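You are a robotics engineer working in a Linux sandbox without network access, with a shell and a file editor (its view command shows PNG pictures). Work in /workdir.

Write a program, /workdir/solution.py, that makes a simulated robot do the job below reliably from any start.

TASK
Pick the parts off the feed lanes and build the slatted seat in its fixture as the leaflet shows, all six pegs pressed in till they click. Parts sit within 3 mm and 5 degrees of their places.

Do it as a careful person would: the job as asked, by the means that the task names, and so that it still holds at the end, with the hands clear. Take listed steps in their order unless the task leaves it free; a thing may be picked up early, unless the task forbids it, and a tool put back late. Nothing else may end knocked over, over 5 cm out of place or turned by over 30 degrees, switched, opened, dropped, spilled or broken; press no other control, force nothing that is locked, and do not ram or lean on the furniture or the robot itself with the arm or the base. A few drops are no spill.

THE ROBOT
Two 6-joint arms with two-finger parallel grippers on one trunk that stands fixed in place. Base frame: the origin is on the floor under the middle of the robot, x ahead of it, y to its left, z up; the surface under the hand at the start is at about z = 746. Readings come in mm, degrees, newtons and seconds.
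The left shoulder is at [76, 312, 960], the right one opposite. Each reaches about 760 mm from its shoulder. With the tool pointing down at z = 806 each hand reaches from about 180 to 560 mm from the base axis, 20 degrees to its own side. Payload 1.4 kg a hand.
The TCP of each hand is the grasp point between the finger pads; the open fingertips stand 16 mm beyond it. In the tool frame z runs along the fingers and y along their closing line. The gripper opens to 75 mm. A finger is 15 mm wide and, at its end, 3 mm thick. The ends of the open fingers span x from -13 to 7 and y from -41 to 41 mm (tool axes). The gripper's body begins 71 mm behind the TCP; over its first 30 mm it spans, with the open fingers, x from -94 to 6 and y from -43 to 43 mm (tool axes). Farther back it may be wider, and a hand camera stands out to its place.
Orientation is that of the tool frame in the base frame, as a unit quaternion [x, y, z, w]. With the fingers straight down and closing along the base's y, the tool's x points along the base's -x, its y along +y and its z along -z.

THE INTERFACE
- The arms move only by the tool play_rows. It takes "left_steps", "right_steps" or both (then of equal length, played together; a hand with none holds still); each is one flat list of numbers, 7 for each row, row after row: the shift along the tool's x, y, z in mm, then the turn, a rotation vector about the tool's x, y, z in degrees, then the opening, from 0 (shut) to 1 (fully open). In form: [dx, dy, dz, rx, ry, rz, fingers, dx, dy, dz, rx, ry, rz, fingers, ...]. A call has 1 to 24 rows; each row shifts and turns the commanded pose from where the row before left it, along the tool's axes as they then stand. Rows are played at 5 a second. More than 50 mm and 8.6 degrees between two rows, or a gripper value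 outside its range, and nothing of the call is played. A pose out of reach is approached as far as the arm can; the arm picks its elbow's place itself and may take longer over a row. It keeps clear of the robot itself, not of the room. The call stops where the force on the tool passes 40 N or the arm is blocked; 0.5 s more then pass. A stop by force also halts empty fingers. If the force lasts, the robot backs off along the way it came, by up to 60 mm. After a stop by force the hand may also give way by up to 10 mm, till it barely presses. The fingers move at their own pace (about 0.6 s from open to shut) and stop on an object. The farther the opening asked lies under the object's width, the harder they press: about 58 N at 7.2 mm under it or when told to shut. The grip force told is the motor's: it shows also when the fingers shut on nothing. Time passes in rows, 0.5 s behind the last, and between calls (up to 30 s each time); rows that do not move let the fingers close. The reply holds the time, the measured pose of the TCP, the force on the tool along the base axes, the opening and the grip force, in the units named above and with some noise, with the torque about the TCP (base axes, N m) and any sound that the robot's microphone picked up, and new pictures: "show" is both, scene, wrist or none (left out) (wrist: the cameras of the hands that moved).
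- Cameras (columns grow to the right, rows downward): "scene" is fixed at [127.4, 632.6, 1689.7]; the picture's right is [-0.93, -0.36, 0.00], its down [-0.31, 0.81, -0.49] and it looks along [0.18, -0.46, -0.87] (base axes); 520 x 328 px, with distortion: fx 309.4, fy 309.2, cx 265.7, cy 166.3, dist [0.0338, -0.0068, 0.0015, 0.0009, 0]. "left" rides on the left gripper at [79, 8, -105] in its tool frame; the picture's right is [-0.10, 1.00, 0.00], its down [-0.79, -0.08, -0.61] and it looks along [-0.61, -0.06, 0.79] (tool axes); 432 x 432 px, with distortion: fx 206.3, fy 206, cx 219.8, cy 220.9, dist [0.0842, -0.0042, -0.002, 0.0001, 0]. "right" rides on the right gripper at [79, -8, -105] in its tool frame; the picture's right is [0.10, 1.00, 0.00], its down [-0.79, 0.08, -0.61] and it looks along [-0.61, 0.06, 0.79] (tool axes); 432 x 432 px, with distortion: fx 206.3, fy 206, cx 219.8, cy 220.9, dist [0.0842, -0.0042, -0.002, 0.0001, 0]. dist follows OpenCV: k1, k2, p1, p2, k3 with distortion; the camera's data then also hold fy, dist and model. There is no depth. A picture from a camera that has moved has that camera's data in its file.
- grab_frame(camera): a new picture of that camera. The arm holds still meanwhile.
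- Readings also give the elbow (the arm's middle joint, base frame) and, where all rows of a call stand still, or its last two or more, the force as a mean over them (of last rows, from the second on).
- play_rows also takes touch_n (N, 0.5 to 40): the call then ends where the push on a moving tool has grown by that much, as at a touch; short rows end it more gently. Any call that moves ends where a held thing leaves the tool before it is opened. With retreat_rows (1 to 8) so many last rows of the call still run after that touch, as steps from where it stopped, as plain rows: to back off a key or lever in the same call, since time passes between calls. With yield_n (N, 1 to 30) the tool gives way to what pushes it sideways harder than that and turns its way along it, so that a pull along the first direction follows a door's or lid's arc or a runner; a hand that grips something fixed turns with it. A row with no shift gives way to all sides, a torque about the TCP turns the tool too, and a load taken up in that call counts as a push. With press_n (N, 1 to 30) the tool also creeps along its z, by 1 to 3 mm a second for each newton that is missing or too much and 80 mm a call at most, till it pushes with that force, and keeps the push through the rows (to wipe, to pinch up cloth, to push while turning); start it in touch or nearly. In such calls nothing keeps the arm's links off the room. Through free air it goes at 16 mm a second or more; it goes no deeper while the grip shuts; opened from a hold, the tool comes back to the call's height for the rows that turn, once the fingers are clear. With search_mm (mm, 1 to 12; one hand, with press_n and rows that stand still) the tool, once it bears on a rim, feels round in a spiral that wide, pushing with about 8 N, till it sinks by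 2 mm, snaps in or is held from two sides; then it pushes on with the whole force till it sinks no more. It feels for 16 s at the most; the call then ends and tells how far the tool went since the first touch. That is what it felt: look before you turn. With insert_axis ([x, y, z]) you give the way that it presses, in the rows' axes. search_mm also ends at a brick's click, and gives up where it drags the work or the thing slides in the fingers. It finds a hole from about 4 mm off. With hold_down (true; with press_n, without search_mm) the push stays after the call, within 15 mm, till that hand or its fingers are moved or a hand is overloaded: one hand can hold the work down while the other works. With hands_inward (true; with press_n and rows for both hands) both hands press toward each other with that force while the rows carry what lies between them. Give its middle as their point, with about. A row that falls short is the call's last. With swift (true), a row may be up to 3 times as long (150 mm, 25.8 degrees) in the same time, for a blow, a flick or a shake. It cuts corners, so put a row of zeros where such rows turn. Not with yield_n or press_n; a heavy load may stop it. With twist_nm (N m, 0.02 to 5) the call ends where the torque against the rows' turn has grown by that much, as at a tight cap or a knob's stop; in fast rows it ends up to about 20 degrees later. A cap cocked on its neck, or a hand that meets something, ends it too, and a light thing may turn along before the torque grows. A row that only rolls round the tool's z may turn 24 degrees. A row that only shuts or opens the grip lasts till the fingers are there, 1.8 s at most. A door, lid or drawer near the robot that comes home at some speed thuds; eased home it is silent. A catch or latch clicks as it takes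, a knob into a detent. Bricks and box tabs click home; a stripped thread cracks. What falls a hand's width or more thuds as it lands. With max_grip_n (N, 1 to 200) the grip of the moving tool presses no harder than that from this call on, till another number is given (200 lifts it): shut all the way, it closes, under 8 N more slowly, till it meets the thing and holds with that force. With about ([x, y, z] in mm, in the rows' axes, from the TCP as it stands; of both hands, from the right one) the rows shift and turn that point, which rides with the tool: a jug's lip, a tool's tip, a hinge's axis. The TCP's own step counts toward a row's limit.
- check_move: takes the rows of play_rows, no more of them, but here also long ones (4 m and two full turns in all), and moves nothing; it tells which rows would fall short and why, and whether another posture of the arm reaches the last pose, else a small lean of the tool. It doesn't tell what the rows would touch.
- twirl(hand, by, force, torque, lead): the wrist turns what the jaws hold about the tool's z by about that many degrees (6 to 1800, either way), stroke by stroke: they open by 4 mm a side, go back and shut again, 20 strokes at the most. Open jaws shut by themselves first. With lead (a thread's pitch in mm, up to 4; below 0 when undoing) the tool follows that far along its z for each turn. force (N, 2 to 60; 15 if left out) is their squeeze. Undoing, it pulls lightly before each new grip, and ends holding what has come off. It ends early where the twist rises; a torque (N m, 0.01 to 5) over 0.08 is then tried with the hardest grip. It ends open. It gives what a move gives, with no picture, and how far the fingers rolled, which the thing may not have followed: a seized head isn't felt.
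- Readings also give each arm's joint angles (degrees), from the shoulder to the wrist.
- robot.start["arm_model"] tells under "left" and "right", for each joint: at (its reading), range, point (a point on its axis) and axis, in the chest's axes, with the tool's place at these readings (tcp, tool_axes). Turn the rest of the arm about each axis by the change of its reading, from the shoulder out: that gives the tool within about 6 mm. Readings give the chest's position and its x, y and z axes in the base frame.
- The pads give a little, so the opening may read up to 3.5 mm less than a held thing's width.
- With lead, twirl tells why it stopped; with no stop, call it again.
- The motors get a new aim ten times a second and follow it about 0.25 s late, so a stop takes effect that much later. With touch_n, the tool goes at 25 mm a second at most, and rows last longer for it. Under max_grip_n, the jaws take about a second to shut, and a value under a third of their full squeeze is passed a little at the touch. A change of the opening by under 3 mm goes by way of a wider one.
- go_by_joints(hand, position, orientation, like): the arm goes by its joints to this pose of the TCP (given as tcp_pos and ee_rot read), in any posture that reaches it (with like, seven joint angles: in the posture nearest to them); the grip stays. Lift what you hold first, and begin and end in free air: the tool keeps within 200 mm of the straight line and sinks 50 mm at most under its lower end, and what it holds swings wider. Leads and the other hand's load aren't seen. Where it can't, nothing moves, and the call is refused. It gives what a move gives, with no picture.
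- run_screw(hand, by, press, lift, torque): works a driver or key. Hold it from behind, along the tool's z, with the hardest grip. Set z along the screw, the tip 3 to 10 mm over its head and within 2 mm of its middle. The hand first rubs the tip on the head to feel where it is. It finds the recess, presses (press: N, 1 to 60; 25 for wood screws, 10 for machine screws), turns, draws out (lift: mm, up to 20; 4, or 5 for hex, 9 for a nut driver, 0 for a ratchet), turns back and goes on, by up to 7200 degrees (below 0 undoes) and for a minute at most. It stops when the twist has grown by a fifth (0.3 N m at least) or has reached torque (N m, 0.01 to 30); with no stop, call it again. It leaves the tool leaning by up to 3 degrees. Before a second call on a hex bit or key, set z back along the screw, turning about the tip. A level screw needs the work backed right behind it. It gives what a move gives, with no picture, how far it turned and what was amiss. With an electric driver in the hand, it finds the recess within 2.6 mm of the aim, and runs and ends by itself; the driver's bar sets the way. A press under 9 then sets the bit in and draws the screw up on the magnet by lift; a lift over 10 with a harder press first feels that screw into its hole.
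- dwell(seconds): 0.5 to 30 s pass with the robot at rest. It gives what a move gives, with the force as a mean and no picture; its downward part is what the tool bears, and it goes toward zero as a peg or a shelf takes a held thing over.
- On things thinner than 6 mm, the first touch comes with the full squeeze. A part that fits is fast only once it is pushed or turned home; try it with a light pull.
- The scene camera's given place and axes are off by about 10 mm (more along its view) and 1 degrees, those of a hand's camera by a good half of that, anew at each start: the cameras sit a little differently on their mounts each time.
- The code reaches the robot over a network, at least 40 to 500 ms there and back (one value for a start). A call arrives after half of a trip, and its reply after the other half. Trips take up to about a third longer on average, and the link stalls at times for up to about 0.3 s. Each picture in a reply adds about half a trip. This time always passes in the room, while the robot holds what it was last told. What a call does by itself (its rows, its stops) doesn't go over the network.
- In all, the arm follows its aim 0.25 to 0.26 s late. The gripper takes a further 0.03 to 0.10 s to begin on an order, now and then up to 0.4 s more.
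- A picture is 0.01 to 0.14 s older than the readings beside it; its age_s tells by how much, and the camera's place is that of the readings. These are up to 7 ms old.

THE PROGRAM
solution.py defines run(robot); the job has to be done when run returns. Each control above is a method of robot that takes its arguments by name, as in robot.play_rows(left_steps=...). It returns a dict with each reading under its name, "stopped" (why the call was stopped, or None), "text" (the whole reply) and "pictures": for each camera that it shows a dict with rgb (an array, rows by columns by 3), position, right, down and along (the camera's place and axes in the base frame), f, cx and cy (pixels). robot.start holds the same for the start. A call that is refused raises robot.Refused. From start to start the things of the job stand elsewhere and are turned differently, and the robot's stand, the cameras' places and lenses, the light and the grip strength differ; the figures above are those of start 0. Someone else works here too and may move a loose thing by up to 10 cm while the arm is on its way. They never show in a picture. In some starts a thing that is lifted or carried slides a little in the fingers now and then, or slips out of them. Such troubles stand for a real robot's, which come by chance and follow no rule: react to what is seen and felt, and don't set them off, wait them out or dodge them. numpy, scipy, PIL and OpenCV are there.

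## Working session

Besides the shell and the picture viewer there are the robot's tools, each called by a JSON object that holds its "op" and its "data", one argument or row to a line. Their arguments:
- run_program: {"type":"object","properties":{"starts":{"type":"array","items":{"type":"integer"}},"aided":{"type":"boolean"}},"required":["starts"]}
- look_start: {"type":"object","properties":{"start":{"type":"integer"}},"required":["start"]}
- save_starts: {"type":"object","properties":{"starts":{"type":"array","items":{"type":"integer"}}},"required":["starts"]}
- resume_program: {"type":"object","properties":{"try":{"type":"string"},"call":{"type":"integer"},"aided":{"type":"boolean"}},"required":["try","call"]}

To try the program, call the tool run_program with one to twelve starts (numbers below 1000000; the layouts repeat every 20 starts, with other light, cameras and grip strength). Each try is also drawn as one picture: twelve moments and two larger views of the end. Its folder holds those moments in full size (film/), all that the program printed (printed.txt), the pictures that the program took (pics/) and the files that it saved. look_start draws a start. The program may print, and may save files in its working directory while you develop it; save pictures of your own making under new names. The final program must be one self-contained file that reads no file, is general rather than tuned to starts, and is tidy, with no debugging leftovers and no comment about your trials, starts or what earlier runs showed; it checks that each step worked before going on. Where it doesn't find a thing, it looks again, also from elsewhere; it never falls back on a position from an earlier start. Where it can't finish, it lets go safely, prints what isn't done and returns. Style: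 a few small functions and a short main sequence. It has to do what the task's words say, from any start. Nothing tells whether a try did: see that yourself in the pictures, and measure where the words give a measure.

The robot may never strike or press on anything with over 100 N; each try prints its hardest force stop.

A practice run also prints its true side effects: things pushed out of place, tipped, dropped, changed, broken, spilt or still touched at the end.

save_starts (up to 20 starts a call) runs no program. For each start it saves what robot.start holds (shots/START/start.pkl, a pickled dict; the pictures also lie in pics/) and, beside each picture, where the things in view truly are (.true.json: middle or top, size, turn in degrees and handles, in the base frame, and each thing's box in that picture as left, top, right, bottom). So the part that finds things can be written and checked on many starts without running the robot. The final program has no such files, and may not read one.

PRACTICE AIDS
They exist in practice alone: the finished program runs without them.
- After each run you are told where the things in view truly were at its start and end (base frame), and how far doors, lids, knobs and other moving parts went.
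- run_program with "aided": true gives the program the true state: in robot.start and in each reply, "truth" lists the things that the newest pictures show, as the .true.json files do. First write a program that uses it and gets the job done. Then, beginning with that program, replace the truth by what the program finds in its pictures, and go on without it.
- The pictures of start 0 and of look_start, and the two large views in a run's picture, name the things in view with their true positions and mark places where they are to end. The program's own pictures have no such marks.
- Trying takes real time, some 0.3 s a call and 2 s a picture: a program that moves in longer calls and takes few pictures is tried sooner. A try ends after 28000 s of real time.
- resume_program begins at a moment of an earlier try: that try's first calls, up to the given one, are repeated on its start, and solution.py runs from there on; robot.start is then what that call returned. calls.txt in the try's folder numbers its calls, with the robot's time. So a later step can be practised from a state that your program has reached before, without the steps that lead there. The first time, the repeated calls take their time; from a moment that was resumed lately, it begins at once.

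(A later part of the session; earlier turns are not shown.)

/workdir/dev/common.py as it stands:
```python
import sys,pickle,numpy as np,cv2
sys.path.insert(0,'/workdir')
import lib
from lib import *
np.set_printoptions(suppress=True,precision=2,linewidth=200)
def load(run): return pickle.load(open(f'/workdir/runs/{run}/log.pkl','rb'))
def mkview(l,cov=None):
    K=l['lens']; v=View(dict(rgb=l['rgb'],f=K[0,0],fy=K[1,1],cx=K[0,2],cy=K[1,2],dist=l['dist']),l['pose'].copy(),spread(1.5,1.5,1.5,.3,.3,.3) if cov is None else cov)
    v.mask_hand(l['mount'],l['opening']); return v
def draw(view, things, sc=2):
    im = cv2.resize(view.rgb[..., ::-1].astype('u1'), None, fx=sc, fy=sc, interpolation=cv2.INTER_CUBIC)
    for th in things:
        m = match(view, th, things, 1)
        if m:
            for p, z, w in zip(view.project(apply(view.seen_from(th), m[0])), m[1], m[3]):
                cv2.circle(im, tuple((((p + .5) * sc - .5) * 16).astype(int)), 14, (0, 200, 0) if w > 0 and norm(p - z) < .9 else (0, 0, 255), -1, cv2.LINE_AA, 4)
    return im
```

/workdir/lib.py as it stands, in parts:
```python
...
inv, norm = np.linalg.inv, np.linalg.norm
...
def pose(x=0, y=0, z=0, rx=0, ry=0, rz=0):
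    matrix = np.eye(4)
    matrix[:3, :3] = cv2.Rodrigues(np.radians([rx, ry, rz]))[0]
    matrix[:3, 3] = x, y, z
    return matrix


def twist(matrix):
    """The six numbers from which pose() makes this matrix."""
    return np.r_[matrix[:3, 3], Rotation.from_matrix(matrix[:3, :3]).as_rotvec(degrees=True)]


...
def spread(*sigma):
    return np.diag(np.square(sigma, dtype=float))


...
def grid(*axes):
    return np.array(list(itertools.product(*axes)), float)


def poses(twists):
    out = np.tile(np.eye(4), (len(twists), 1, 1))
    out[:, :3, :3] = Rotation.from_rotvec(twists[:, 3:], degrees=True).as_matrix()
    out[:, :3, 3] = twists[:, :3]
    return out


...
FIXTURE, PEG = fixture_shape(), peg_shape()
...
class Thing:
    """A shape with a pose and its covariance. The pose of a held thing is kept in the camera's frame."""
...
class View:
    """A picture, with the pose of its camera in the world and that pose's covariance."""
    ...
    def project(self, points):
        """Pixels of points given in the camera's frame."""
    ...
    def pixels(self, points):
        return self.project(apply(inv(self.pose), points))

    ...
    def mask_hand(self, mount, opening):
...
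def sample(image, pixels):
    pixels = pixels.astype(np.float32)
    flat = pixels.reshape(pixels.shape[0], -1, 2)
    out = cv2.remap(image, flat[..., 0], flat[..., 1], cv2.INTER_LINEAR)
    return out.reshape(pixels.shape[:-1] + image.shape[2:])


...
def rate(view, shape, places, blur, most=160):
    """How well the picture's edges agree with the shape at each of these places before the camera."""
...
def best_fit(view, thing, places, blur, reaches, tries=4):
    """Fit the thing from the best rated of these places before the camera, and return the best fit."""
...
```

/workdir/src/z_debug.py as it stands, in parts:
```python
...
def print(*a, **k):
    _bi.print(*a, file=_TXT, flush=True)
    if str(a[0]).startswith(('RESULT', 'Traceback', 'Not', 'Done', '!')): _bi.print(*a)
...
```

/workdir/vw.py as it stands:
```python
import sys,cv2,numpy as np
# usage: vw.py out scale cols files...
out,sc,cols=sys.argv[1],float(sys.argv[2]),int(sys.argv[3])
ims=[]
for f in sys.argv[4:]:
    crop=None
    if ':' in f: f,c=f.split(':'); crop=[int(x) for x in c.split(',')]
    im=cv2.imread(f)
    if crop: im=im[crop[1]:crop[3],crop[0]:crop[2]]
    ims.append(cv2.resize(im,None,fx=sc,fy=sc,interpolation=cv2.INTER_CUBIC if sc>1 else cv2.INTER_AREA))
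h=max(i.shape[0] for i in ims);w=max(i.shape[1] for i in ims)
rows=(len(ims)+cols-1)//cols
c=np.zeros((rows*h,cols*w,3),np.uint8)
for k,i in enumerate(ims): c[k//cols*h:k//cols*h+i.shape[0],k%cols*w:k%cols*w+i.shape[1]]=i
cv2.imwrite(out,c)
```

{"op": "run_program", "data": {
  "starts": [2,3,4,7,8,11,13,16],
  "aided": true
}}

```text
start 2: the program ran to its end; ended at 79 s after 32 calls; force stops 0; side effects: none; picture: runs/012_start2/film.png
truly, at the start (base frame, mm): pale seat slat middle [330.0, 528.0, 791.0], turned 0.0 degrees; brown seat slat middle [330.0, 393.0, 791.0], turned 0.0 degrees; pale seat slat middle [330.0, -209.0, 791.0], turned 0.0 degrees; brown seat slat middle [330.0, -344.0, 791.0], turned 0.0 degrees; pale seat slat middle [330.0, 258.0, 791.0], turned 0.0 degrees; square side rail middle [330.0, 317.0, 789.0], turned 0.0 degrees; square side rail middle [330.0, -150.0, 789.0], turned 0.0 degrees; flat cross rail middle [330.0, 457.0, 788.0], turned 0.0 degrees; flat cross rail middle [330.0, -280.0, 788.0], turned 0.0 degrees; brown peg middle [548.0, 291.0, 762.0], turned 142.0 degrees; brown peg middle [650.0, 336.0, 762.0], turned 101.0 degrees; brown peg middle [568.0, -124.0, 762.0], turned -171.0 degrees; brown peg middle [500.0, 14.0, 762.0], turned -154.0 degrees; brown peg middle [560.0, -247.0, 762.0], turned -26.0 degrees; brown peg middle [539.0, 231.0, 762.0], turned 46.0 degrees; leaflet middle [723.0, -9.0, 873.0], turned -91.0 degrees
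truly, at the end (base frame, mm): pale seat slat middle [330.0, 528.0, 791.0], turned 0.0 degrees; brown seat slat middle [330.0, 393.0, 791.0], turned 0.0 degrees; pale seat slat middle [330.0, -209.0, 791.0], turned 0.0 degrees; brown seat slat middle [330.0, -344.0, 791.0], turned 0.0 degrees; pale seat slat middle [330.0, 258.0, 791.0], turned 0.0 degrees; square side rail middle [330.0, 317.0, 789.0], turned 0.0 degrees; square side rail middle [330.0, -150.0, 789.0], turned 0.0 degrees; flat cross rail middle [330.0, 457.0, 788.0], turned 0.0 degrees; flat cross rail middle [330.0, -280.0, 788.0], turned 0.0 degrees; brown peg middle [548.0, 291.0, 762.0], turned 142.0 degrees; brown peg middle [650.0, 336.0, 762.0], turned 101.0 degrees; brown peg middle [500.0, 14.0, 762.0], turned -154.0 degrees; brown peg middle [539.0, 231.0, 762.0], turned 46.0 degrees
RESULT ['pale slat', 'side rail', 'cross rail', 'brown slat', 'pale slat', 'side rail', 'pale slat', 'cross rail', 'brown slat']

start 3: the program ran to its end; ended at 86 s after 32 calls; force stops 0; side effects: none; picture: runs/012_start3/film.png
truly, at the start (base frame, mm): pale seat slat middle [330.0, 528.0, 791.0], turned 0.0 degrees; brown seat slat middle [330.0, 393.0, 791.0], turned 0.0 degrees; pale seat slat middle [330.0, -209.0, 791.0], turned 0.0 degrees; brown seat slat middle [330.0, -344.0, 791.0], turned 0.0 degrees; pale seat slat middle [330.0, 258.0, 791.0], turned 0.0 degrees; square side rail middle [330.0, 317.0, 789.0], turned 0.0 degrees; square side rail middle [330.0, -150.0, 789.0], turned 0.0 degrees; flat cross rail middle [330.0, 457.0, 788.0], turned 0.0 degrees; flat cross rail middle [330.0, -280.0, 788.0], turned 0.0 degrees; brown peg middle [499.0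, 185.0, 762.0], turned 14.0 degrees; brown peg middle [566.0, 227.0, 762.0], turned 108.0 degrees; brown peg middle [571.0, 270.0, 762.0], turned -169.0 degrees; brown peg middle [600.0, -28.0, 762.0], turned 146.0 degrees; brown peg middle [491.0, 97.0, 762.0], turned 177.0 degrees; brown peg middle [597.0, 40.0, 762.0], turned -22.0 degrees; leaflet middle [724.0, 50.0, 873.0], turned -90.0 degrees
truly, at the end (base frame, mm): pale seat slat middle [330.0, 528.0, 791.0], turned 0.0 degrees; brown seat slat middle [330.0, 393.0, 791.0], turned 0.0 degrees; pale seat slat middle [330.0, -209.0, 791.0], turned 0.0 degrees; brown seat slat middle [330.0, -344.0, 791.0], turned 0.0 degrees; pale seat slat middle [330.0, 258.0, 791.0], turned 0.0 degrees; square side rail middle [330.0, 317.0, 789.0], turned 0.0 degrees; square side rail middle [330.0, -150.0, 789.0], turned 0.0 degrees; flat cross rail middle [330.0, 457.0, 788.0], turned 0.0 degrees; flat cross rail middle [330.0, -280.0, 788.0], turned 0.0 degrees; brown peg middle [499.0, 185.0, 762.0], turned 14.0 degrees; brown peg middle [566.0, 227.0, 762.0], turned 108.0 degrees; brown peg middle [571.0, 270.0, 762.0], turned -169.0 degrees; brown peg middle [600.0, -28.0, 762.0], turned 146.0 degrees; brown peg middle [491.0, 97.0, 762.0], turned 177.0 degrees; brown peg middle [597.0, 40.0, 762.0], turned -22.0 degrees
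RESULT ['side rail', 'pale slat', 'cross rail', 'brown slat', 'pale slat', 'side rail', 'pale slat', 'brown slat', 'side rail']

start 4: the program ran to its end; ended at 86 s after 32 calls; force stops 0; side effects: none; picture: runs/012_start4/film.png
truly, at the start (base frame, mm): pale seat slat middle [330.0, 528.0, 791.0], turned 0.0 degrees; brown seat slat middle [330.0, 393.0, 791.0], turned 0.0 degrees; pale seat slat middle [330.0, -209.0, 791.0], turned 0.0 degrees; brown seat slat middle [330.0, -344.0, 791.0], turned 0.0 degrees; pale seat slat middle [330.0, 258.0, 791.0], turned 0.0 degrees; square side rail middle [330.0, 317.0, 789.0], turned 0.0 degrees; square side rail middle [330.0, -150.0, 789.0], turned 0.0 degrees; flat cross rail middle [330.0, 457.0, 788.0], turned 0.0 degrees; flat cross rail middle [330.0, -280.0, 788.0], turned 0.0 degrees; brown peg middle [498.0, 108.0, 762.0], turned 108.0 degrees; brown peg middle [608.0, 371.0, 762.0], turned 26.0 degrees; brown peg middle [497.0, -5.0, 762.0], turned 164.0 degrees; brown peg middle [673.0, 198.0, 762.0], turned -70.0 degrees; brown peg middle [497.0, 69.0, 762.0], turned 106.0 degrees
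truly, at the end (base frame, mm): pale seat slat middle [330.0, 528.0, 791.0], turned 0.0 degrees; brown seat slat middle [330.0, 393.0, 791.0], turned 0.0 degrees; pale seat slat middle [330.0, -209.0, 791.0], turned 0.0 degrees; brown seat slat middle [330.0, -344.0, 791.0], turned 0.0 degrees; pale seat slat middle [330.0, 258.0, 791.0], turned 0.0 degrees; square side rail middle [330.0, 317.0, 789.0], turned 0.0 degrees; square side rail middle [330.0, -150.0, 789.0], turned 0.0 degrees; flat cross rail middle [330.0, 457.0, 788.0], turned 0.0 degrees; flat cross rail middle [330.0, -280.0, 788.0], turned 0.0 degrees; brown peg middle [498.0, 108.0, 762.0], turned 108.0 degrees; brown peg middle [608.0, 371.0, 762.0], turned 26.0 degrees; brown peg middle [497.0, -5.0, 762.0], turned 164.0 degrees; brown peg middle [673.0, 198.0, 762.0], turned -70.0 degrees; brown peg middle [497.0, 69.0, 762.0], turned 106.0 degrees
RESULT ['pale slat', 'side rail', 'brown slat', 'cross rail', 'side rail', 'pale slat', 'pale slat', 'brown slat', 'cross rail']

start 7: the program ran to its end; ended at 87 s after 32 calls; force stops 0; side effects: none; picture: runs/012_start7/film.png
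truly, at the start (base frame, mm): pale seat slat middle [430.0, 528.0, 791.0], turned 0.0 degrees; brown seat slat middle [430.0, 393.0, 791.0], turned 0.0 degrees; pale seat slat middle [430.0, -209.0, 791.0], turned 0.0 degrees; brown seat slat middle [430.0, -344.0, 791.0], turned 0.0 degrees; pale seat slat middle [430.0, 258.0, 791.0], turned 0.0 degrees; square side rail middle [430.0, 317.0, 789.0], turned 0.0 degrees; square side rail middle [430.0, -150.0, 789.0], turned 0.0 degrees; flat cross rail middle [430.0, 457.0, 788.0], turned 0.0 degrees; flat cross rail middle [430.0, -280.0, 788.0], turned 0.0 degrees; brown peg middle [674.0, 339.0, 762.0], turned -74.0 degrees; brown peg middle [698.0, -7.0, 762.0], turned 145.0 degrees; brown peg middle [696.0, 185.0, 762.0], turned -66.0 degrees; brown peg middle [676.0, -191.0, 762.0], turned 57.0 degrees; brown peg middle [603.0, -9.0, 762.0], turned -106.0 degrees
truly, at the end (base frame, mm): pale seat slat middle [430.0, 528.0, 791.0], turned 0.0 degrees; brown seat slat middle [430.0, 393.0, 791.0], turned 0.0 degrees; pale seat slat middle [430.0, -209.0, 791.0], turned 0.0 degrees; brown seat slat middle [430.0, -344.0, 791.0], turned 0.0 degrees; pale seat slat middle [430.0, 258.0, 791.0], turned 0.0 degrees; square side rail middle [430.0, 317.0, 789.0], turned 0.0 degrees; square side rail middle [430.0, -150.0, 789.0], turned 0.0 degrees; flat cross rail middle [430.0, 457.0, 788.0], turned 0.0 degrees; flat cross rail middle [430.0, -280.0, 788.0], turned 0.0 degrees; brown peg middle [674.0, 339.0, 762.0], turned -74.0 degrees; brown peg middle [698.0, -7.0, 762.0], turned 145.0 degrees; brown peg middle [696.0, 185.0, 762.0], turned -66.0 degrees; brown peg middle [676.0, -191.0, 762.0],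 turned 57.0 degrees; brown peg middle [644.0, 294.0, 762.0], turned -163.0 degrees; brown peg middle [603.0, -9.0, 762.0], turned -106.0 degrees
RESULT ['cross rail', 'side rail', 'pale slat', 'side rail', 'pale slat', 'pale slat', 'brown slat', 'side rail', 'cross rail']

start 8: the program ran to its end; ended at 95 s after 33 calls; force stops 0; side effects: none; picture: runs/012_start8/film.png
truly, at the start (base frame, mm): pale seat slat middle [330.0, 528.0, 791.0], turned 0.0 degrees; brown seat slat middle [330.0, 393.0, 791.0], turned 0.0 degrees; pale seat slat middle [330.0, -209.0, 791.0], turned 0.0 degrees; brown seat slat middle [330.0, -344.0, 791.0], turned 0.0 degrees; pale seat slat middle [330.0, 258.0, 791.0], turned 0.0 degrees; square side rail middle [330.0, 317.0, 789.0], turned 0.0 degrees; square side rail middle [330.0, -150.0, 789.0], turned 0.0 degrees; flat cross rail middle [330.0, 457.0, 788.0], turned 0.0 degrees; flat cross rail middle [330.0, -280.0, 788.0], turned 0.0 degrees; brown peg middle [523.0, 299.0, 762.0], turned -43.0 degrees; brown peg middle [545.0, -191.0, 762.0], turned -100.0 degrees; brown peg middle [579.0, -28.0, 762.0], turned -106.0 degrees; brown peg middle [481.0, 102.0, 756.0], turned 89.0 degrees; brown peg middle [581.0, -133.0, 762.0], turned 118.0 degrees; brown peg middle [536.0, -120.0, 762.0], turned 3.0 degrees
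truly, at the end (base frame, mm): pale seat slat middle [330.0, 528.0, 791.0], turned 0.0 degrees; brown seat slat middle [330.0, 393.0, 791.0], turned 0.0 degrees; pale seat slat middle [330.0, -209.0, 791.0], turned 0.0 degrees; brown seat slat middle [330.0, -344.0, 791.0], turned 0.0 degrees; pale seat slat middle [330.0, 258.0, 791.0], turned 0.0 degrees; square side rail middle [330.0, 317.0, 789.0], turned 0.0 degrees; square side rail middle [330.0, -150.0, 789.0], turned 0.0 degrees; flat cross rail middle [330.0, 457.0, 788.0], turned 0.0 degrees; flat cross rail middle [330.0, -280.0, 788.0], turned 0.0 degrees; brown peg middle [523.0, 299.0, 762.0], turned -43.0 degrees; brown peg middle [545.0, -191.0, 762.0], turned -100.0 degrees; brown peg middle [579.0, -28.0, 762.0], turned -106.0 degrees; brown peg middle [481.0, 102.0, 756.0], turned 89.0 degrees; brown peg middle [581.0, -133.0, 762.0], turned 118.0 degrees; brown peg middle [536.0, -120.0, 762.0], turned 3.0 degrees
RESULT ['pale slat', 'side rail', 'cross rail', 'brown slat', 'pale slat', 'side rail', 'pale slat', 'cross rail', 'brown slat']

start 11: the program ran to its end; ended at 87 s after 32 calls; force stops 0; side effects: none; picture: runs/012_start11/film.png
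truly, at the start (base frame, mm): pale seat slat middle [430.0, 528.0, 791.0], turned 0.0 degrees; brown seat slat middle [430.0, 393.0, 791.0], turned 0.0 degrees; pale seat slat middle [430.0, -209.0, 791.0], turned 0.0 degrees; brown seat slat middle [430.0, -344.0, 791.0], turned 0.0 degrees; pale seat slat middle [430.0, 258.0, 791.0], turned 0.0 degrees; square side rail middle [430.0, 317.0, 789.0], turned 0.0 degrees; square side rail middle [430.0, -150.0, 789.0], turned 0.0 degrees; flat cross rail middle [430.0, 457.0, 788.0], turned 0.0 degrees; flat cross rail middle [430.0, -280.0, 788.0], turned 0.0 degrees; brown peg middle [675.0, 380.0, 762.0], turned 154.0 degrees; brown peg middle [668.0, -90.0, 766.0], turned 99.0 degrees; brown peg middle [615.0, -2.0, 762.0], turned 101.0 degrees; brown peg middle [594.0, 68.0, 762.0], turned -136.0 degrees; brown peg middle [731.0, -185.0, 762.0], turned 63.0 degrees; brown peg middle [658.0, -157.0, 762.0], turned 138.0 degrees
truly, at the end (base frame, mm): pale seat slat middle [430.0, 528.0, 791.0], turned 0.0 degrees; brown seat slat middle [430.0, 393.0, 791.0], turned 0.0 degrees; pale seat slat middle [430.0, -209.0, 791.0], turned 0.0 degrees; brown seat slat middle [430.0, -344.0, 791.0], turned 0.0 degrees; pale seat slat middle [430.0, 258.0, 791.0], turned 0.0 degrees; square side rail middle [430.0, 317.0, 789.0], turned 0.0 degrees; square side rail middle [430.0, -150.0, 789.0], turned 0.0 degrees; flat cross rail middle [430.0, 457.0, 788.0], turned 0.0 degrees; flat cross rail middle [430.0, -280.0, 788.0], turned 0.0 degrees; brown peg middle [675.0, 380.0, 762.0], turned 154.0 degrees; brown peg middle [668.0, -90.0, 766.0], turned 99.0 degrees; brown peg middle [615.0, -2.0, 762.0], turned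 101.0 degrees; brown peg middle [594.0, 68.0, 762.0], turned -136.0 degrees; brown peg middle [731.0, -185.0, 762.0], turned 63.0 degrees; brown peg middle [658.0, -157.0, 762.0], turned 138.0 degrees
RESULT ['cross rail', 'pale slat', 'brown slat', 'side rail', 'side rail', 'pale slat', 'pale slat', 'brown slat', 'cross rail']

start 13: the program ran to its end; ended at 47 s after 10 calls; force stops 0; side effects: none; picture: runs/012_start13/film.png
truly, at the start (base frame, mm): pale seat slat middle [380.0, 528.0, 791.0], turned 0.0 degrees; brown seat slat middle [380.0, 393.0, 791.0], turned 0.0 degrees; pale seat slat middle [380.0, -209.0, 791.0], turned 0.0 degrees; brown seat slat middle [380.0, -344.0, 791.0], turned 0.0 degrees; pale seat slat middle [380.0, 258.0, 791.0], turned 0.0 degrees; square side rail middle [380.0, 317.0, 789.0], turned 0.0 degrees; square side rail middle [380.0, -150.0, 789.0], turned 0.0 degrees; flat cross rail middle [380.0, 457.0, 788.0], turned 0.0 degrees; flat cross rail middle [380.0, -280.0, 788.0], turned 0.0 degrees; brown peg middle [610.0, 283.0, 762.0], turned -140.0 degrees; brown peg middle [656.0, 361.0, 762.0], turned 64.0 degrees; brown peg middle [648.0, -94.0, 762.0], turned 101.0 degrees; brown peg middle [538.0, -78.0, 753.0], turned -127.0 degrees; brown peg middle [614.0, -177.0, 762.0], turned -75.0 degrees; brown peg middle [553.0, 3.0, 762.0], turned 98.0 degrees
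truly, at the end (base frame, mm): pale seat slat middle [380.0, 528.0, 791.0], turned 0.0 degrees; brown seat slat middle [380.0, 393.0, 791.0], turned 0.0 degrees; pale seat slat middle [380.0, -209.0, 791.0], turned 0.0 degrees; brown seat slat middle [380.0, -344.0, 791.0], turned 0.0 degrees; pale seat slat middle [380.0, 258.0, 791.0], turned 0.0 degrees; square side rail middle [380.0, 317.0, 789.0], turned 0.0 degrees; square side rail middle [380.0, -150.0, 789.0], turned 0.0 degrees; flat cross rail middle [380.0, 457.0, 788.0], turned 0.0 degrees; flat cross rail middle [380.0, -280.0, 788.0], turned 0.0 degrees; brown peg middle [610.0, 283.0, 762.0], turned -140.0 degrees; brown peg middle [656.0, 361.0, 762.0], turned 64.0 degrees; brown peg middle [648.0, -94.0, 762.0], turned 101.0 degrees; brown peg middle [538.0, -78.0, 753.0], turned -127.0 degrees; brown peg middle [614.0, -177.0, 762.0], turned -75.0 degrees; brown peg middle [553.0, 3.0, 762.0], turned 98.0 degrees
Traceback (most recent call last):
  File "solution.py", line 969, in run
    _run(_Spy(robot))
    ~~~~^^^^^^^^^^^^^
  File "solution.py", line 913, in run
    survey(cell, arm)
    ~~~~~~^^^^^^^^^^^
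  File "solution.py", line 677, in survey
    first, seen = find_fixture(arm)
                  ~~~~~~~~~~~~^^^^^
  File "solution.py", line 627, in find_fixture
    raise Failed("the fixture was not found")
<run_path>.Failed: the fixture was not found

start 16: the program ran to its end; ended at 82 s after 32 calls; force stops 0; side effects: none; picture: runs/012_start16/film.png
truly, at the start (base frame, mm): pale seat slat middle [330.0, 528.0, 791.0], turned 0.0 degrees; brown seat slat middle [330.0, 393.0, 791.0], turned 0.0 degrees; pale seat slat middle [330.0, -209.0, 791.0], turned 0.0 degrees; brown seat slat middle [330.0, -344.0, 791.0], turned 0.0 degrees; pale seat slat middle [330.0, 258.0, 791.0], turned 0.0 degrees; square side rail middle [330.0, 317.0, 789.0], turned 0.0 degrees; square side rail middle [330.0, -150.0, 789.0], turned 0.0 degrees; flat cross rail middle [330.0, 457.0, 788.0], turned 0.0 degrees; flat cross rail middle [330.0, -280.0, 788.0], turned 0.0 degrees; brown peg middle [584.0, 25.0, 762.0], turned -150.0 degrees; brown peg middle [527.0, -9.0, 766.0], turned -86.0 degrees; brown peg middle [603.0, 64.0, 762.0], turned 81.0 degrees; brown peg middle [543.0, 254.0, 762.0], turned 98.0 degrees; brown peg middle [488.0, 45.0, 762.0], turned -11.0 degrees
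truly, at the end (base frame, mm): pale seat slat middle [330.0, 528.0, 791.0], turned 0.0 degrees; brown seat slat middle [330.0, 393.0, 791.0], turned 0.0 degrees; pale seat slat middle [330.0, -209.0, 791.0], turned 0.0 degrees; brown seat slat middle [330.0, -344.0, 791.0], turned 0.0 degrees; pale seat slat middle [330.0, 258.0, 791.0], turned 0.0 degrees; square side rail middle [330.0, 317.0, 789.0], turned 0.0 degrees; square side rail middle [330.0, -150.0, 789.0], turned 0.0 degrees; flat cross rail middle [330.0, 457.0, 788.0], turned 0.0 degrees; flat cross rail middle [330.0, -280.0, 788.0], turned 0.0 degrees; brown peg middle [584.0, 25.0, 762.0], turned -150.0 degrees; brown peg middle [527.0, -9.0, 766.0], turned -86.0 degrees; brown peg middle [603.0, 64.0, 762.0], turned 81.0 degrees; brown peg middle [543.0, 254.0, 762.0], turned 98.0 degrees
RESULT ['pale slat', 'side rail', 'cross rail', 'brown slat', 'pale slat', 'brown slat', 'pale slat', 'side rail', 'cross rail']
```

```bash
cd /workdir; cat runs/012_start3/trace.txt runs/012_start7/trace.txt; ls runs/012_start13/pics; python3 vw.py v/a.png 0.5 4 runs/012_start3/look00[3-6].jpg runs/012_start3/look009.jpg runs/012_start3/look01[0-2].jpg runs/012_start7/look00[3-6].jpg runs/012_start7/look009.jpg runs/012_start7/look01[0-2].jpg
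```

```text
  look1 right t=30.6 c=12 innov [-0.7 -2.7 -0.5  0.  -0.2 -0.1] fi0.86/599
  look2 right t=30.6 c=12 innov [ 0.2 -0.7 -0.2  0.2 -0.2 -0. ] fi0.83/360
  look3 right t=30.6 c=12 innov [ 1.1  0.5 -0.9 -0.1  0.7  0.2] fi0.74/650 si0.96/251 pa0.95/245 cr0.99/115 br0.95/132
  look4 right t=30.6 c=12 innov [ 0.2  0.9  0.3 -0.3  0.6  0.3] fi0.78/341 si1.00/71 pa0.94/207 cr0.99/204 br0.96/205
  look5 right t=39.5 c=14 innov [ 0.1  3.6 -0.6 -0.8  0.1  0.3] fi0.97/64 si0.82/22
  look6 right t=42.6 c=16 innov [ 0.7  1.3 -1.3 -0.   0.3  0.1] fi0.67/37 si0.94/54 pa1.00/30 cr0.93/16 br1.00/12
  look7 left t=72.3 c=27 innov [ 0.3 -0.4 -0.5 -0.  -0.2  0.2] fi0.84/626 si1.00/76 pa1.00/11
  look8 left t=72.3 c=27 innov [-0.2 -0.4 -1.9  0.1  0.2 -0.1] fi0.98/458
  look9 left t=72.3 c=27 innov [-0.6  2.7  2.  -0.5 -0.1 -0.1] fi0.94/176 pa0.98/257 si0.95/248 pa0.99/111 br0.94/120 si0.86/78
  look10 left t=72.3 c=27 innov [-0.8  0.1  0.3 -0.2 -0.1 -0.1] fi0.95/295 pa0.96/159 si0.94/176 pa0.96/100 br0.95/229 si0.65/248
  look11 left t=79.9 c=29 innov [ 0.7  2.6 -0.2 -0.7  0.1 -0.1] fi0.97/80 pa0.97/22
  look12 left t=82.5 c=31 innov [-1.2  0.5  0.6 -0.1 -0.2 -0.2] fi0.81/58 pa0.99/47 si0.91/58 br1.00/28 si0.00/16
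== checkpoint 32 survey
RESULT ['side rail', 'pale slat', 'cross rail', 'brown slat', 'pale slat', 'side rail', 'pale slat', 'brown slat', 'side rail']
  [call 7 t=24.8] right hand out of reach, approached as far as the arm can: row 12 (row 12: joint 4 at its end (1 is at the shoulder); short by 4.0 mm and 4.0 degrees)
  look1 right t=31.4 c=12 innov [ 2.4 -0.2 -2.7 -0.   0.  -0.1] fi0.89/665
  look2 right t=31.4 c=12 innov [ 0.1 -1.  -0.3 -0.3 -0.   0. ] fi0.89/640
  look3 right t=31.4 c=12 innov [ 1.4  1.3 -1.   0.2  0.6  0.2] fi0.79/664 cr0.95/134 si0.89/141 pa0.87/257 si0.87/255
  look4 right t=31.4 c=12 innov [ 1.   1.4  0.2 -0.2  0.3  0.2] fi0.87/458 cr0.96/214 si0.53/206 pa0.90/257 si0.68/188
  look5 right t=38.8 c=14 innov [ 0.4  1.3  1.5 -0.5  0.1  0.1] fi1.00/13
  look6 right t=41.4 c=16 innov [-0.4 -1.3  1.6 -0.1 -0.2 -0.3] fi0.22/21 cr0.09/13 pa0.00/25 si0.25/42
  look7 left t=72.2 c=27 innov [ 0.8 -0.4 -0.8  0.1 -0.5  0.2] fi0.90/670 cr0.47/10 pa0.84/57 si0.62/59
  look8 left t=72.2 c=27 innov [-0.3 -1.8  0.3  0.   0.3 -0. ] fi0.97/482 si0.00/44
  look9 left t=72.2 c=27 innov [-0.   1.8  0.2 -0.2 -0.2 -0.1] fi0.89/330 pa0.99/172 pa0.96/245 br0.94/172 si0.87/248 cr0.97/74
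  look10 left t=72.2 c=27 innov [-0.5  0.9  0.1 -0.1 -0.  -0.1] fi0.98/250 pa0.94/195 pa0.86/174 br0.88/217 si0.84/162 cr0.97/204
  look11 left t=79.5 c=29 innov [ 1.5  0.1  0.6 -0.4  0.2 -0. ] fi1.00/65 pa1.00/11
  look12 left t=82.0 c=31 innov [-1.8 -0.5  0.2  0.1 -0.2 -0.1] fi0.80/56 pa0.99/49 br0.92/31 si0.40/58
== checkpoint 32 survey
RESULT ['cross rail', 'side rail', 'pale slat', 'side rail', 'pale slat', 'pale slat', 'brown slat', 'side rail', 'cross rail']
000_left.json
000_left.png
000_right.json
000_right.png
000_scene.json
000_scene.png
005_right.json
005_right.png
008_right.json
008_right.png
011_right.json
011_right.png
014_right.json
014_right.png
```

View /workdir/v/a.png

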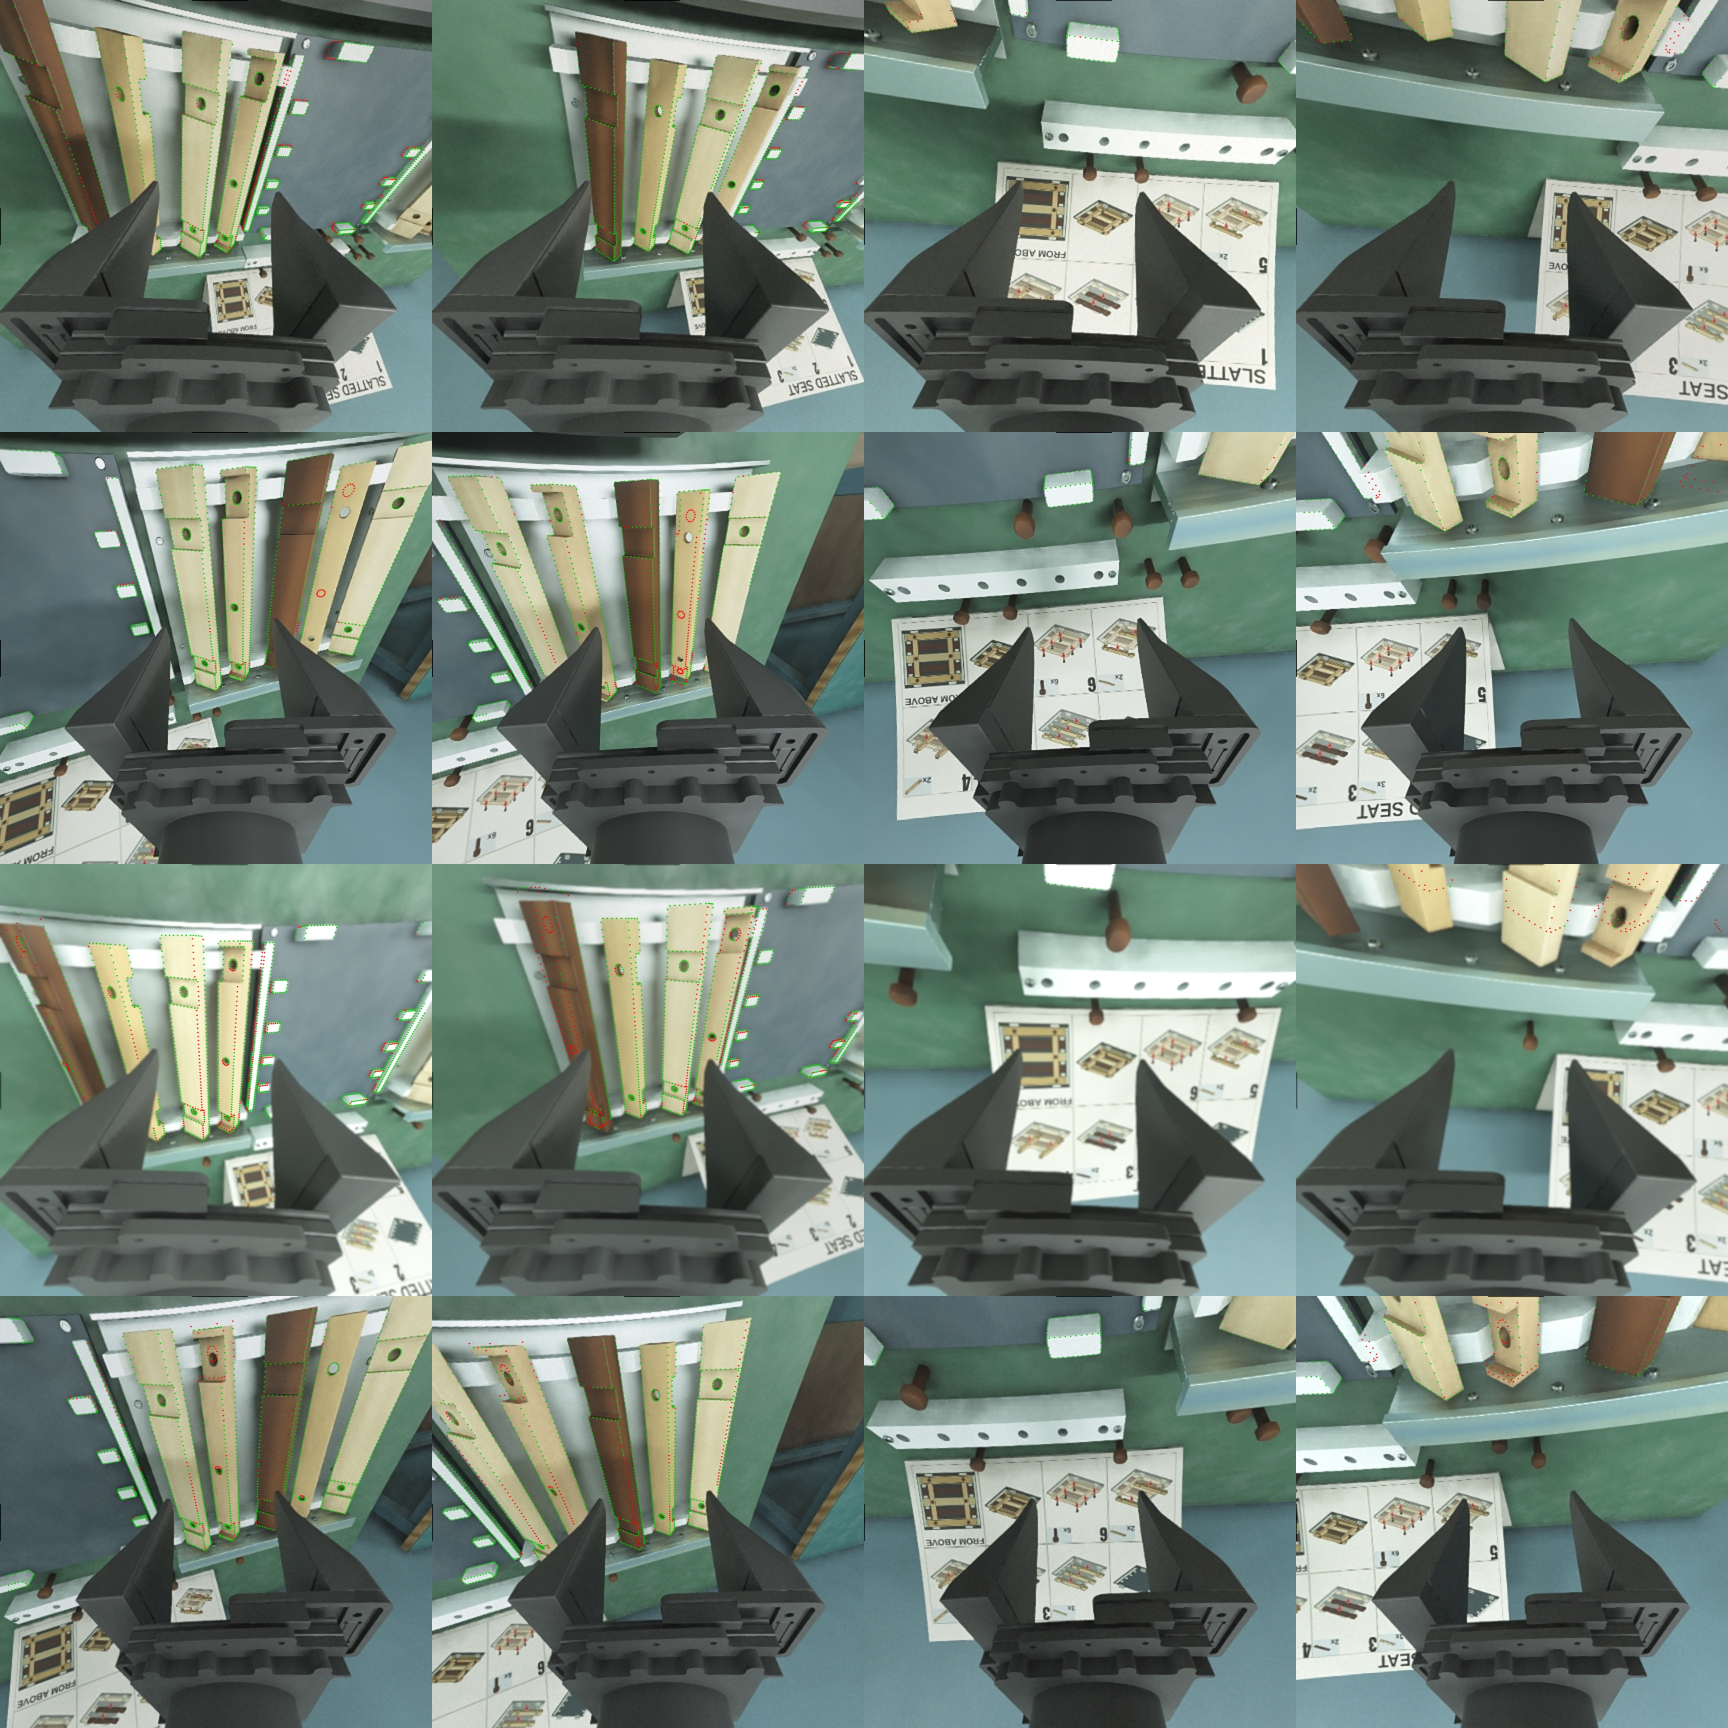

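```bash
cd /workdir; python3 vw.py v/a.png 1 4 runs/012_start13/pics/0{05,08,11,14}_right.png; cat runs/012_start13/trace.txt | head; cat runs/012_start13/pics/005_right.json | head -c 900; ls runs/012_start7/pics
```

```text
Traceback (most recent call last):
  File "solution.py", line 969, in run
    _run(_Spy(robot))
    ~~~~^^^^^^^^^^^^^
  File "solution.py", line 913, in run
    survey(cell, arm)
    ~~~~~~^^^^^^^^^^^
  File "solution.py", line 677, in survey
    first, seen = find_fixture(arm)
                  ~~~~~~~~~~~~^^^^^
{"position": [208.8, -79.7, 1098.5], "right": [-0.1041, 0.9944, 0.0167], "down": [0.7743, 0.0706, 0.6288], "along": [0.6241, 0.0784, -0.7774], "f": 206.3, "cx": 219.8, "cy": 220.9, "fy": 206.0, "dist": [0.0842, -0.0042, -0.002, 0.0001, 0], "model": "radial", "age_s": 0.035}000_left.json
000_left.png
000_right.json
000_right.png
000_scene.json
000_scene.png
005_right.json
005_right.png
008_right.json
008_right.png
010_right.json
010_right.png
013_right.json
013_right.png
015_right.json
015_right.png
018_right.json
018_right.png
020_right.json
020_right.png
024_left.json
024_left.png
027_left.json
027_left.png
029_left.json
029_left.png
032_left.json
032_left.png
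034_left.json
034_left.png
037_left.json
037_left.png
039_left.json
039_left.png
```

View /workdir/v/a.png

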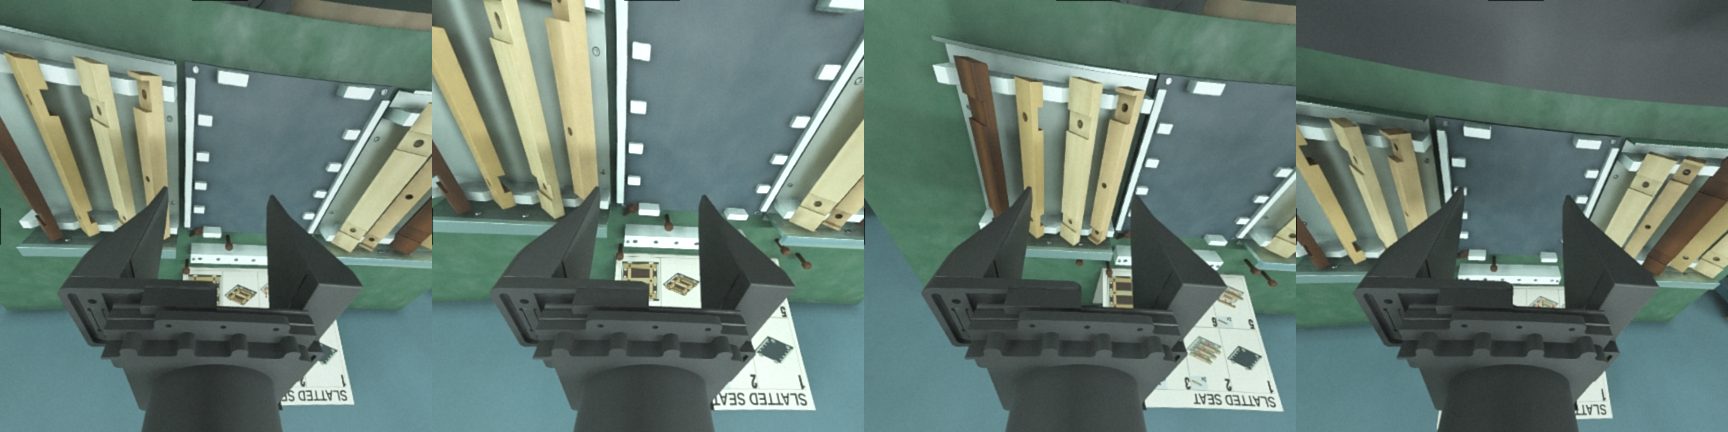

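```bash
cd /workdir; cat >> dev/common.py <<'EOF'
import json
def camera_of(p): return pose(*p["position"], *Rotation.from_matrix(np.array([p["right"], p["down"], p["along"]]).T).as_rotvec(degrees=True))
def nominal_mount(side):
    R=np.array([[-.104*side,.9945,0],[-.79,-.083*side,-.607],[-.604,-.063*side,.794]]).T
    return pose(79,8*side,-105,*Rotation.from_matrix(R).as_rotvec(degrees=True))
def picview(png,opening=75):
    p=json.load(open(png[:-4]+'.json')); p['rgb']=cv2.imread(png)[...,::-1]
    v=View(p,camera_of(p),spread(10,10,10,3,3,3)); v.mask_hand(nominal_mount(1 if 'left' in png else -1),opening); return v
EOF
cat > dev/ff.py <<'EOF'
from common import *
import time
ims=[]
for n in ('005','008','011','014'):
    view=picview(f'/workdir/runs/012_start13/pics/{n}_right.png')
    places = poses(grid(np.arange(250, 560, 8), np.arange(-200, 200, 8), [750], [0], [0], np.arange(-16, 17, 4)))
    t=time.time(); sc=rate(view, FIXTURE, inv(view.pose) @ places, 3, 50); print(time.time()-t)
    for k in np.argsort(-sc)[:4]: print(twist(places[k]),sc[k])
    best = places[sc.argmax()]
    steps = np.arange(-8, 9, 4)
    places = best @ poses(grid(steps, steps, 2 * steps, steps / 2, steps / 2, steps / 2))
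    found = best_fit(view, Thing("fixture", FIXTURE, None, spread(20, 20, 20, 4, 4, 4)), inv(view.pose) @ places,2, (5, 4, 3, 2, 1.5, 1, 1))
    print(twist(view.pose@found.pose),found.support,found.samples,time.time()-t)
    ims.append(draw(view,[found]))
cv2.imwrite('/workdir/v/a.png',np.vstack([np.hstack(ims[:2]),np.hstack(ims[2:])])[::1,::1])
EOF
cd dev; python3 ff.py
```

```text
1.3735754489898682
[378.  16. 750.   0.   0.   0.] 0.5030304670587197
[258.  32. 750.   0.   0.   4.] 0.44143272770098346
[258.  16. 750.   0.   0.  -4.] 0.4369055292333493
[266.  16. 750.   0.   0.   0.] 0.4098642112678158
[383.93  32.44 729.13  -2.85   0.36  -1.07] 0.7933597621407333 598 5.563390254974365
1.4011292457580566
[282.  16. 750.   0.   0.   0.] 1.0352290010311236
[290.  16. 750.   0.   0.   0.] 0.9613052012098076
[274.  16. 750.   0.   0.   0.] 0.9444313300943818
[378.  16. 750.   0.   0.   0.] 0.8846060531365034
[264.26  15.52 755.9   -0.23   1.12  -1.62] 0.3583484670441192 356 5.929739952087402
1.5776519775390625
[346.   0. 750.   0.   0.   0.] 0.5375402610548806
[370.  24. 750.   0.   0.   0.] 0.45206717321043854
[386.  24. 750.   0.   0.  -4.] 0.42331055050643523
[378.  32. 750.   0.   0.   0.] 0.357488700452752
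[364.57   5.89 729.4    3.86   0.94  -1.69] 0.36403828321632004 578 5.908389329910278
1.3302924633026123
[554.   0. 750.   0.   0.  16.] 0.7000228522664146
[386.  32. 750.   0.   0.  -4.] 0.40443203427975094
[522.  -8. 750.   0.   0.  16.] 0.3462106453342459
[546.   0. 750.   0.   0.  16.] 0.3405064391896158
[596.38  19.21 719.42   0.21  -0.07  14.8 ] 0.279726499527489 338 5.514583349227905
```

```bash
cd /workdir; cat > dev/ff.py <<'EOF'
from common import *
import time,glob
def plate_score(view, places):
    """High where the fixture's blocks fall on white and its plate on dark pixels."""
    grey = view.smooth.min(2)
    blocks = np.vstack([FIXTURE.boxes.mean(1), grid((-100, -50, 50, 100), (-146, 146), [8])])
    at = lambda points: view.project(points @ places[:, :3, :3].transpose(0, 2, 1) + places[:, None, :3, 3])
    white = sample(cv2.blur(cv2.dilate(grey, np.ones((5, 5))), (5, 5)), at(blocks))
    dark = sample(np.where(view.clear > 0, grey, 130), at(grid(range(-120, 121, 40), range(-90, 91, 45), [0])))
    return white.mean(1) - np.where(dark > 0, dark, 130).mean(1)
def locate(view):
    places = poses(grid(np.arange(250, 560, 8), np.arange(-200, 200, 8), (730,750,770), [0], [0], np.arange(-16, 17, 4)))
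    sc=plate_score(view, inv(view.pose) @ places)
    best = places[sc.argmax()]
    steps = np.arange(-8, 9, 4)
    places = best @ poses(grid(steps, steps, 2 * steps, steps / 2, steps / 2, steps / 2))
    places=inv(view.pose) @ places
    places=places[np.argsort(-plate_score(view,places))[:3000]]
    found = best_fit(view, Thing("fixture", FIXTURE, None, spread(20, 20, 20, 4, 4, 4)), places,2, (5, 4, 3, 2, 1.5, 1, 1))
    return best,sc.max(),found
fs=[f'/workdir/runs/012_start13/pics/{n}_right.png' for n in ('005','008','011','014')]
for r in sorted(glob.glob('/workdir/runs/012_*')+glob.glob('/workdir/runs/009_*')):
    for a in ('right','left'):
        g=sorted(glob.glob(r+f'/pics/*_{a}.png'))
        if len(g)>5: fs.append(g[1])
for f in fs:
    view=picview(f); t=time.time()
    best,s,found=locate(view)
    print(f[14:],twist(best),round(s),twist(view.pose@found.pose),round(found.support,2),found.samples,round(time.time()-t,1))
EOF
cd dev; python3 ff.py
```

```text
Traceback (most recent call last):
  File "/workdir/dev/ff.py", line 28, in <module>
    best,s,found=locate(view)
                 ~~~~~~^^^^^^
  File "/workdir/dev/ff.py", line 13, in locate
    sc=plate_score(view, inv(view.pose) @ places)
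  File "/workdir/dev/ff.py", line 8, in plate_score
    white = sample(cv2.blur(cv2.dilate(grey, np.ones((5, 5))), (5, 5)), at(blocks))
  File "/workdir/lib.py", line 245, in sample
    out = cv2.remap(image, flat[..., 0], flat[..., 1], cv2.INTER_LINEAR)
cv2.error: OpenCV(4.12.0) /io/opencv/modules/imgproc/src/imgwarp.cpp:1713: error: (-215:Assertion failed) dst.cols < SHRT_MAX && dst.rows < SHRT_MAX && src.cols < SHRT_MAX && src.rows < SHRT_MAX in function 'remap'
```

```bash
cd /workdir/dev; sed -i 's/np.arange(250, 560, 8), np.arange(-200, 200, 8), (730,750,770)/np.arange(250, 560, 10), np.arange(-120, 220, 10), (730,750,770)/' ff.py; python3 ff.py
```

```text
012_start13/pics/005_right.png [390.  30. 730.   0.   0.   0.] 121 [383.92  32.45 729.14  -2.86   0.36  -1.07] 0.79 598 1.4
012_start13/pics/008_right.png [390.  30. 730.   0.   0.   0.] 125 [383.28  34.97 730.22  -2.86   0.54  -1.3 ] 0.87 557 1.5
012_start13/pics/011_right.png [470.  10. 730.   0.   0. -12.] 87 [472.65  18.43 722.4   -0.27 -10.05 -13.34] 0.32 721 1.4
012_start13/pics/014_right.png [390.  30. 730.   0.   0.   0.] 81 [384.72  31.35 734.49  -2.69   0.09  -1.06] 0.79 536 1.3
009_start0/pics/005_right.png [330.  50. 750.   0.   0.   0.] 140 [326.76  52.93 749.94  -0.09   0.91  -1.22] 0.82 546 1.2
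009_start0/pics/019_left.png [330.  60. 750.   0.   0.   4.] 113 [326.54  59.92 746.68   0.73   1.81   4.42] 0.79 726 1.1
009_start1/pics/004_right.png [380.  60. 770.   0.   0.  -4.] 107 [385.85  62.62 759.12   1.65  -1.1   -3.99] 0.85 630 1.2
009_start1/pics/024_left.png [380.  30. 750.   0.   0.  -4.] 126 [381.35  35.2  740.88  -1.36   0.21  -2.39] 0.82 663 1.1
009_start2/pics/005_right.png [320.  50. 750.   0.   0.   0.] 123 [319.02  44.69 754.41   0.07   2.09  -0.49] 0.76 555 1.1
009_start2/pics/019_left.png [330.  50. 750.   0.   0.   0.] 108 [331.66  45.89 746.87   0.35  -0.04  -0.81] 0.75 725 1.1
012_start11/pics/005_right.png [420.  60. 770.   0.   0.   0.] 110 [423.6   61.81 757.16   0.59  -1.13   0.97] 0.79 632 1.2
012_start11/pics/024_left.png [420.  60. 770.   0.   0.   0.] 92 [426.59  47.6  754.12   0.11  -0.44   0.43] 0.86 581 1.1
012_start16/pics/005_right.png [360.  50. 750.   0.   0.   0.] 79 [357.78  53.86 752.01   0.23   3.47   1.64] 0.46 611 1.1
012_start16/pics/024_left.png [340.  50. 750.   0.   0.   4.] 125 [334.49  46.99 743.11  -0.82   0.21   3.23] 0.82 731 1.1
012_start2/pics/005_right.png [320.  50. 750.   0.   0.   0.] 124 [318.89  44.86 754.37   0.13   2.14  -0.48] 0.77 556 1.2
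012_start2/pics/024_left.png [330.  50. 750.   0.   0.   0.] 118 [331.47  45.94 746.96   0.42  -0.05  -0.79] 0.76 728 1.1
012_start3/pics/005_right.png [310.  50. 750.   0.   0.   0.] 89 [306.77  48.39 752.77   0.98   3.35  -0.58] 0.89 530 1.1
012_start3/pics/024_left.png [330.  20. 750.   0.   0.  -4.] 116 [326.3   25.27 747.17  -3.38  -1.24  -3.93] 0.83 705 1.0
012_start4/pics/005_right.png [330.  60. 750.   0.   0.   4.] 100 [330.    61.07 752.96   0.32  -1.04   2.15] 0.78 557 1.1
012_start4/pics/024_left.png [320.  50. 750.   0.   0.   0.] 118 [319.71  53.87 749.8   -0.12   1.65  -1.03] 0.77 722 1.1
012_start7/pics/005_right.png [420.  70. 770.   0.   0.   4.] 112 [416.45  72.45 763.86   1.19  -2.36   5.38] 0.85 645 1.1
012_start7/pics/024_left.png [430.  60. 730.   0.   0.   0.] 103 [424.82  58.39 736.36   0.83   3.05  -0.6 ] 0.86 644 1.1
012_start8/pics/004_right.png [330.  30. 750.   0.   0.   0.] 128 [327.74  34.72 745.72  -2.25   1.54  -2.26] 0.77 581 1.1
012_start8/pics/026_left.png [330.  30. 750.   0.   0.   0.] 146 [335.37  31.26 743.13  -2.96   0.32  -0.53] 0.84 749 1.1
```

```bash
cd /workdir; python3 vw.py v/a.png 1 2 runs/012_start7/look00[56].jpg; cat runs/012_start7/calls.txt | head -20; python3 - <<'EOF'
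import sys; sys.path.insert(0,'dev')
from common import *
for l in load('012_start7')[:6]: print(l['n'],l['joints'],twist(l['pose']@inv(l['mount'])),np.sqrt(np.diag(l['cov'])))
EOF
```

```text
1 3.7 s play_rows
2 6.7 s play_rows
3 10.8 s play_rows
4 11.0 s grab_frame
5 21.3 s play_rows
6 21.6 s grab_frame
7 24.8 s play_rows
8 25.0 s grab_frame
9 29.2 s play_rows
10 29.4 s grab_frame
11 31.4 s play_rows
12 31.7 s grab_frame
13 38.8 s play_rows
14 39.1 s grab_frame
15 41.4 s play_rows
16 41.6 s grab_frame
17 46.7 s play_rows
18 50.8 s play_rows
19 51.0 s grab_frame
20 61.3 s play_rows
1 [39.99 51.44 41.35 85.19 89.91 40.11] [ -40.    -48.21  179.58   -8.37 -178.63    0.48] [0.71 0.51 0.25 0.1  0.1  0.07]
2 [44.74 60.07 30.08 84.25 90.51 -1.23] [-29.56 -29.52 154.99 -61.62 166.46   1.63] [0.59 0.6  0.16 0.11 0.09 0.05]
3 [ 9.41 18.86 89.91 71.69 77.38  8.44] [ -69.76 -258.48  206.26   -6.82 -173.18  -19.22] [0.45 0.89 0.56 0.12 0.07 0.07]
4 [-7.57 18.58 90.85 71.52 74.82 -7.35] [ -59.05 -350.77  204.3    -9.07 -176.1   -25.57] [0.42 0.67 0.41 0.1  0.06 0.06]
5 [26.84 56.75 44.75 41.33 98.13 19.01] [175.27 -93.89 137.05  -0.57 146.13  10.06] [0.76 1.37 1.21 0.29 0.25 0.25]
6 [10.14 60.7  29.28 66.24 94.43  4.64] [ 174.5  -267.8   152.62    0.38  159.08   -0.76] [0.85 1.05 1.07 0.27 0.22 0.21]
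```

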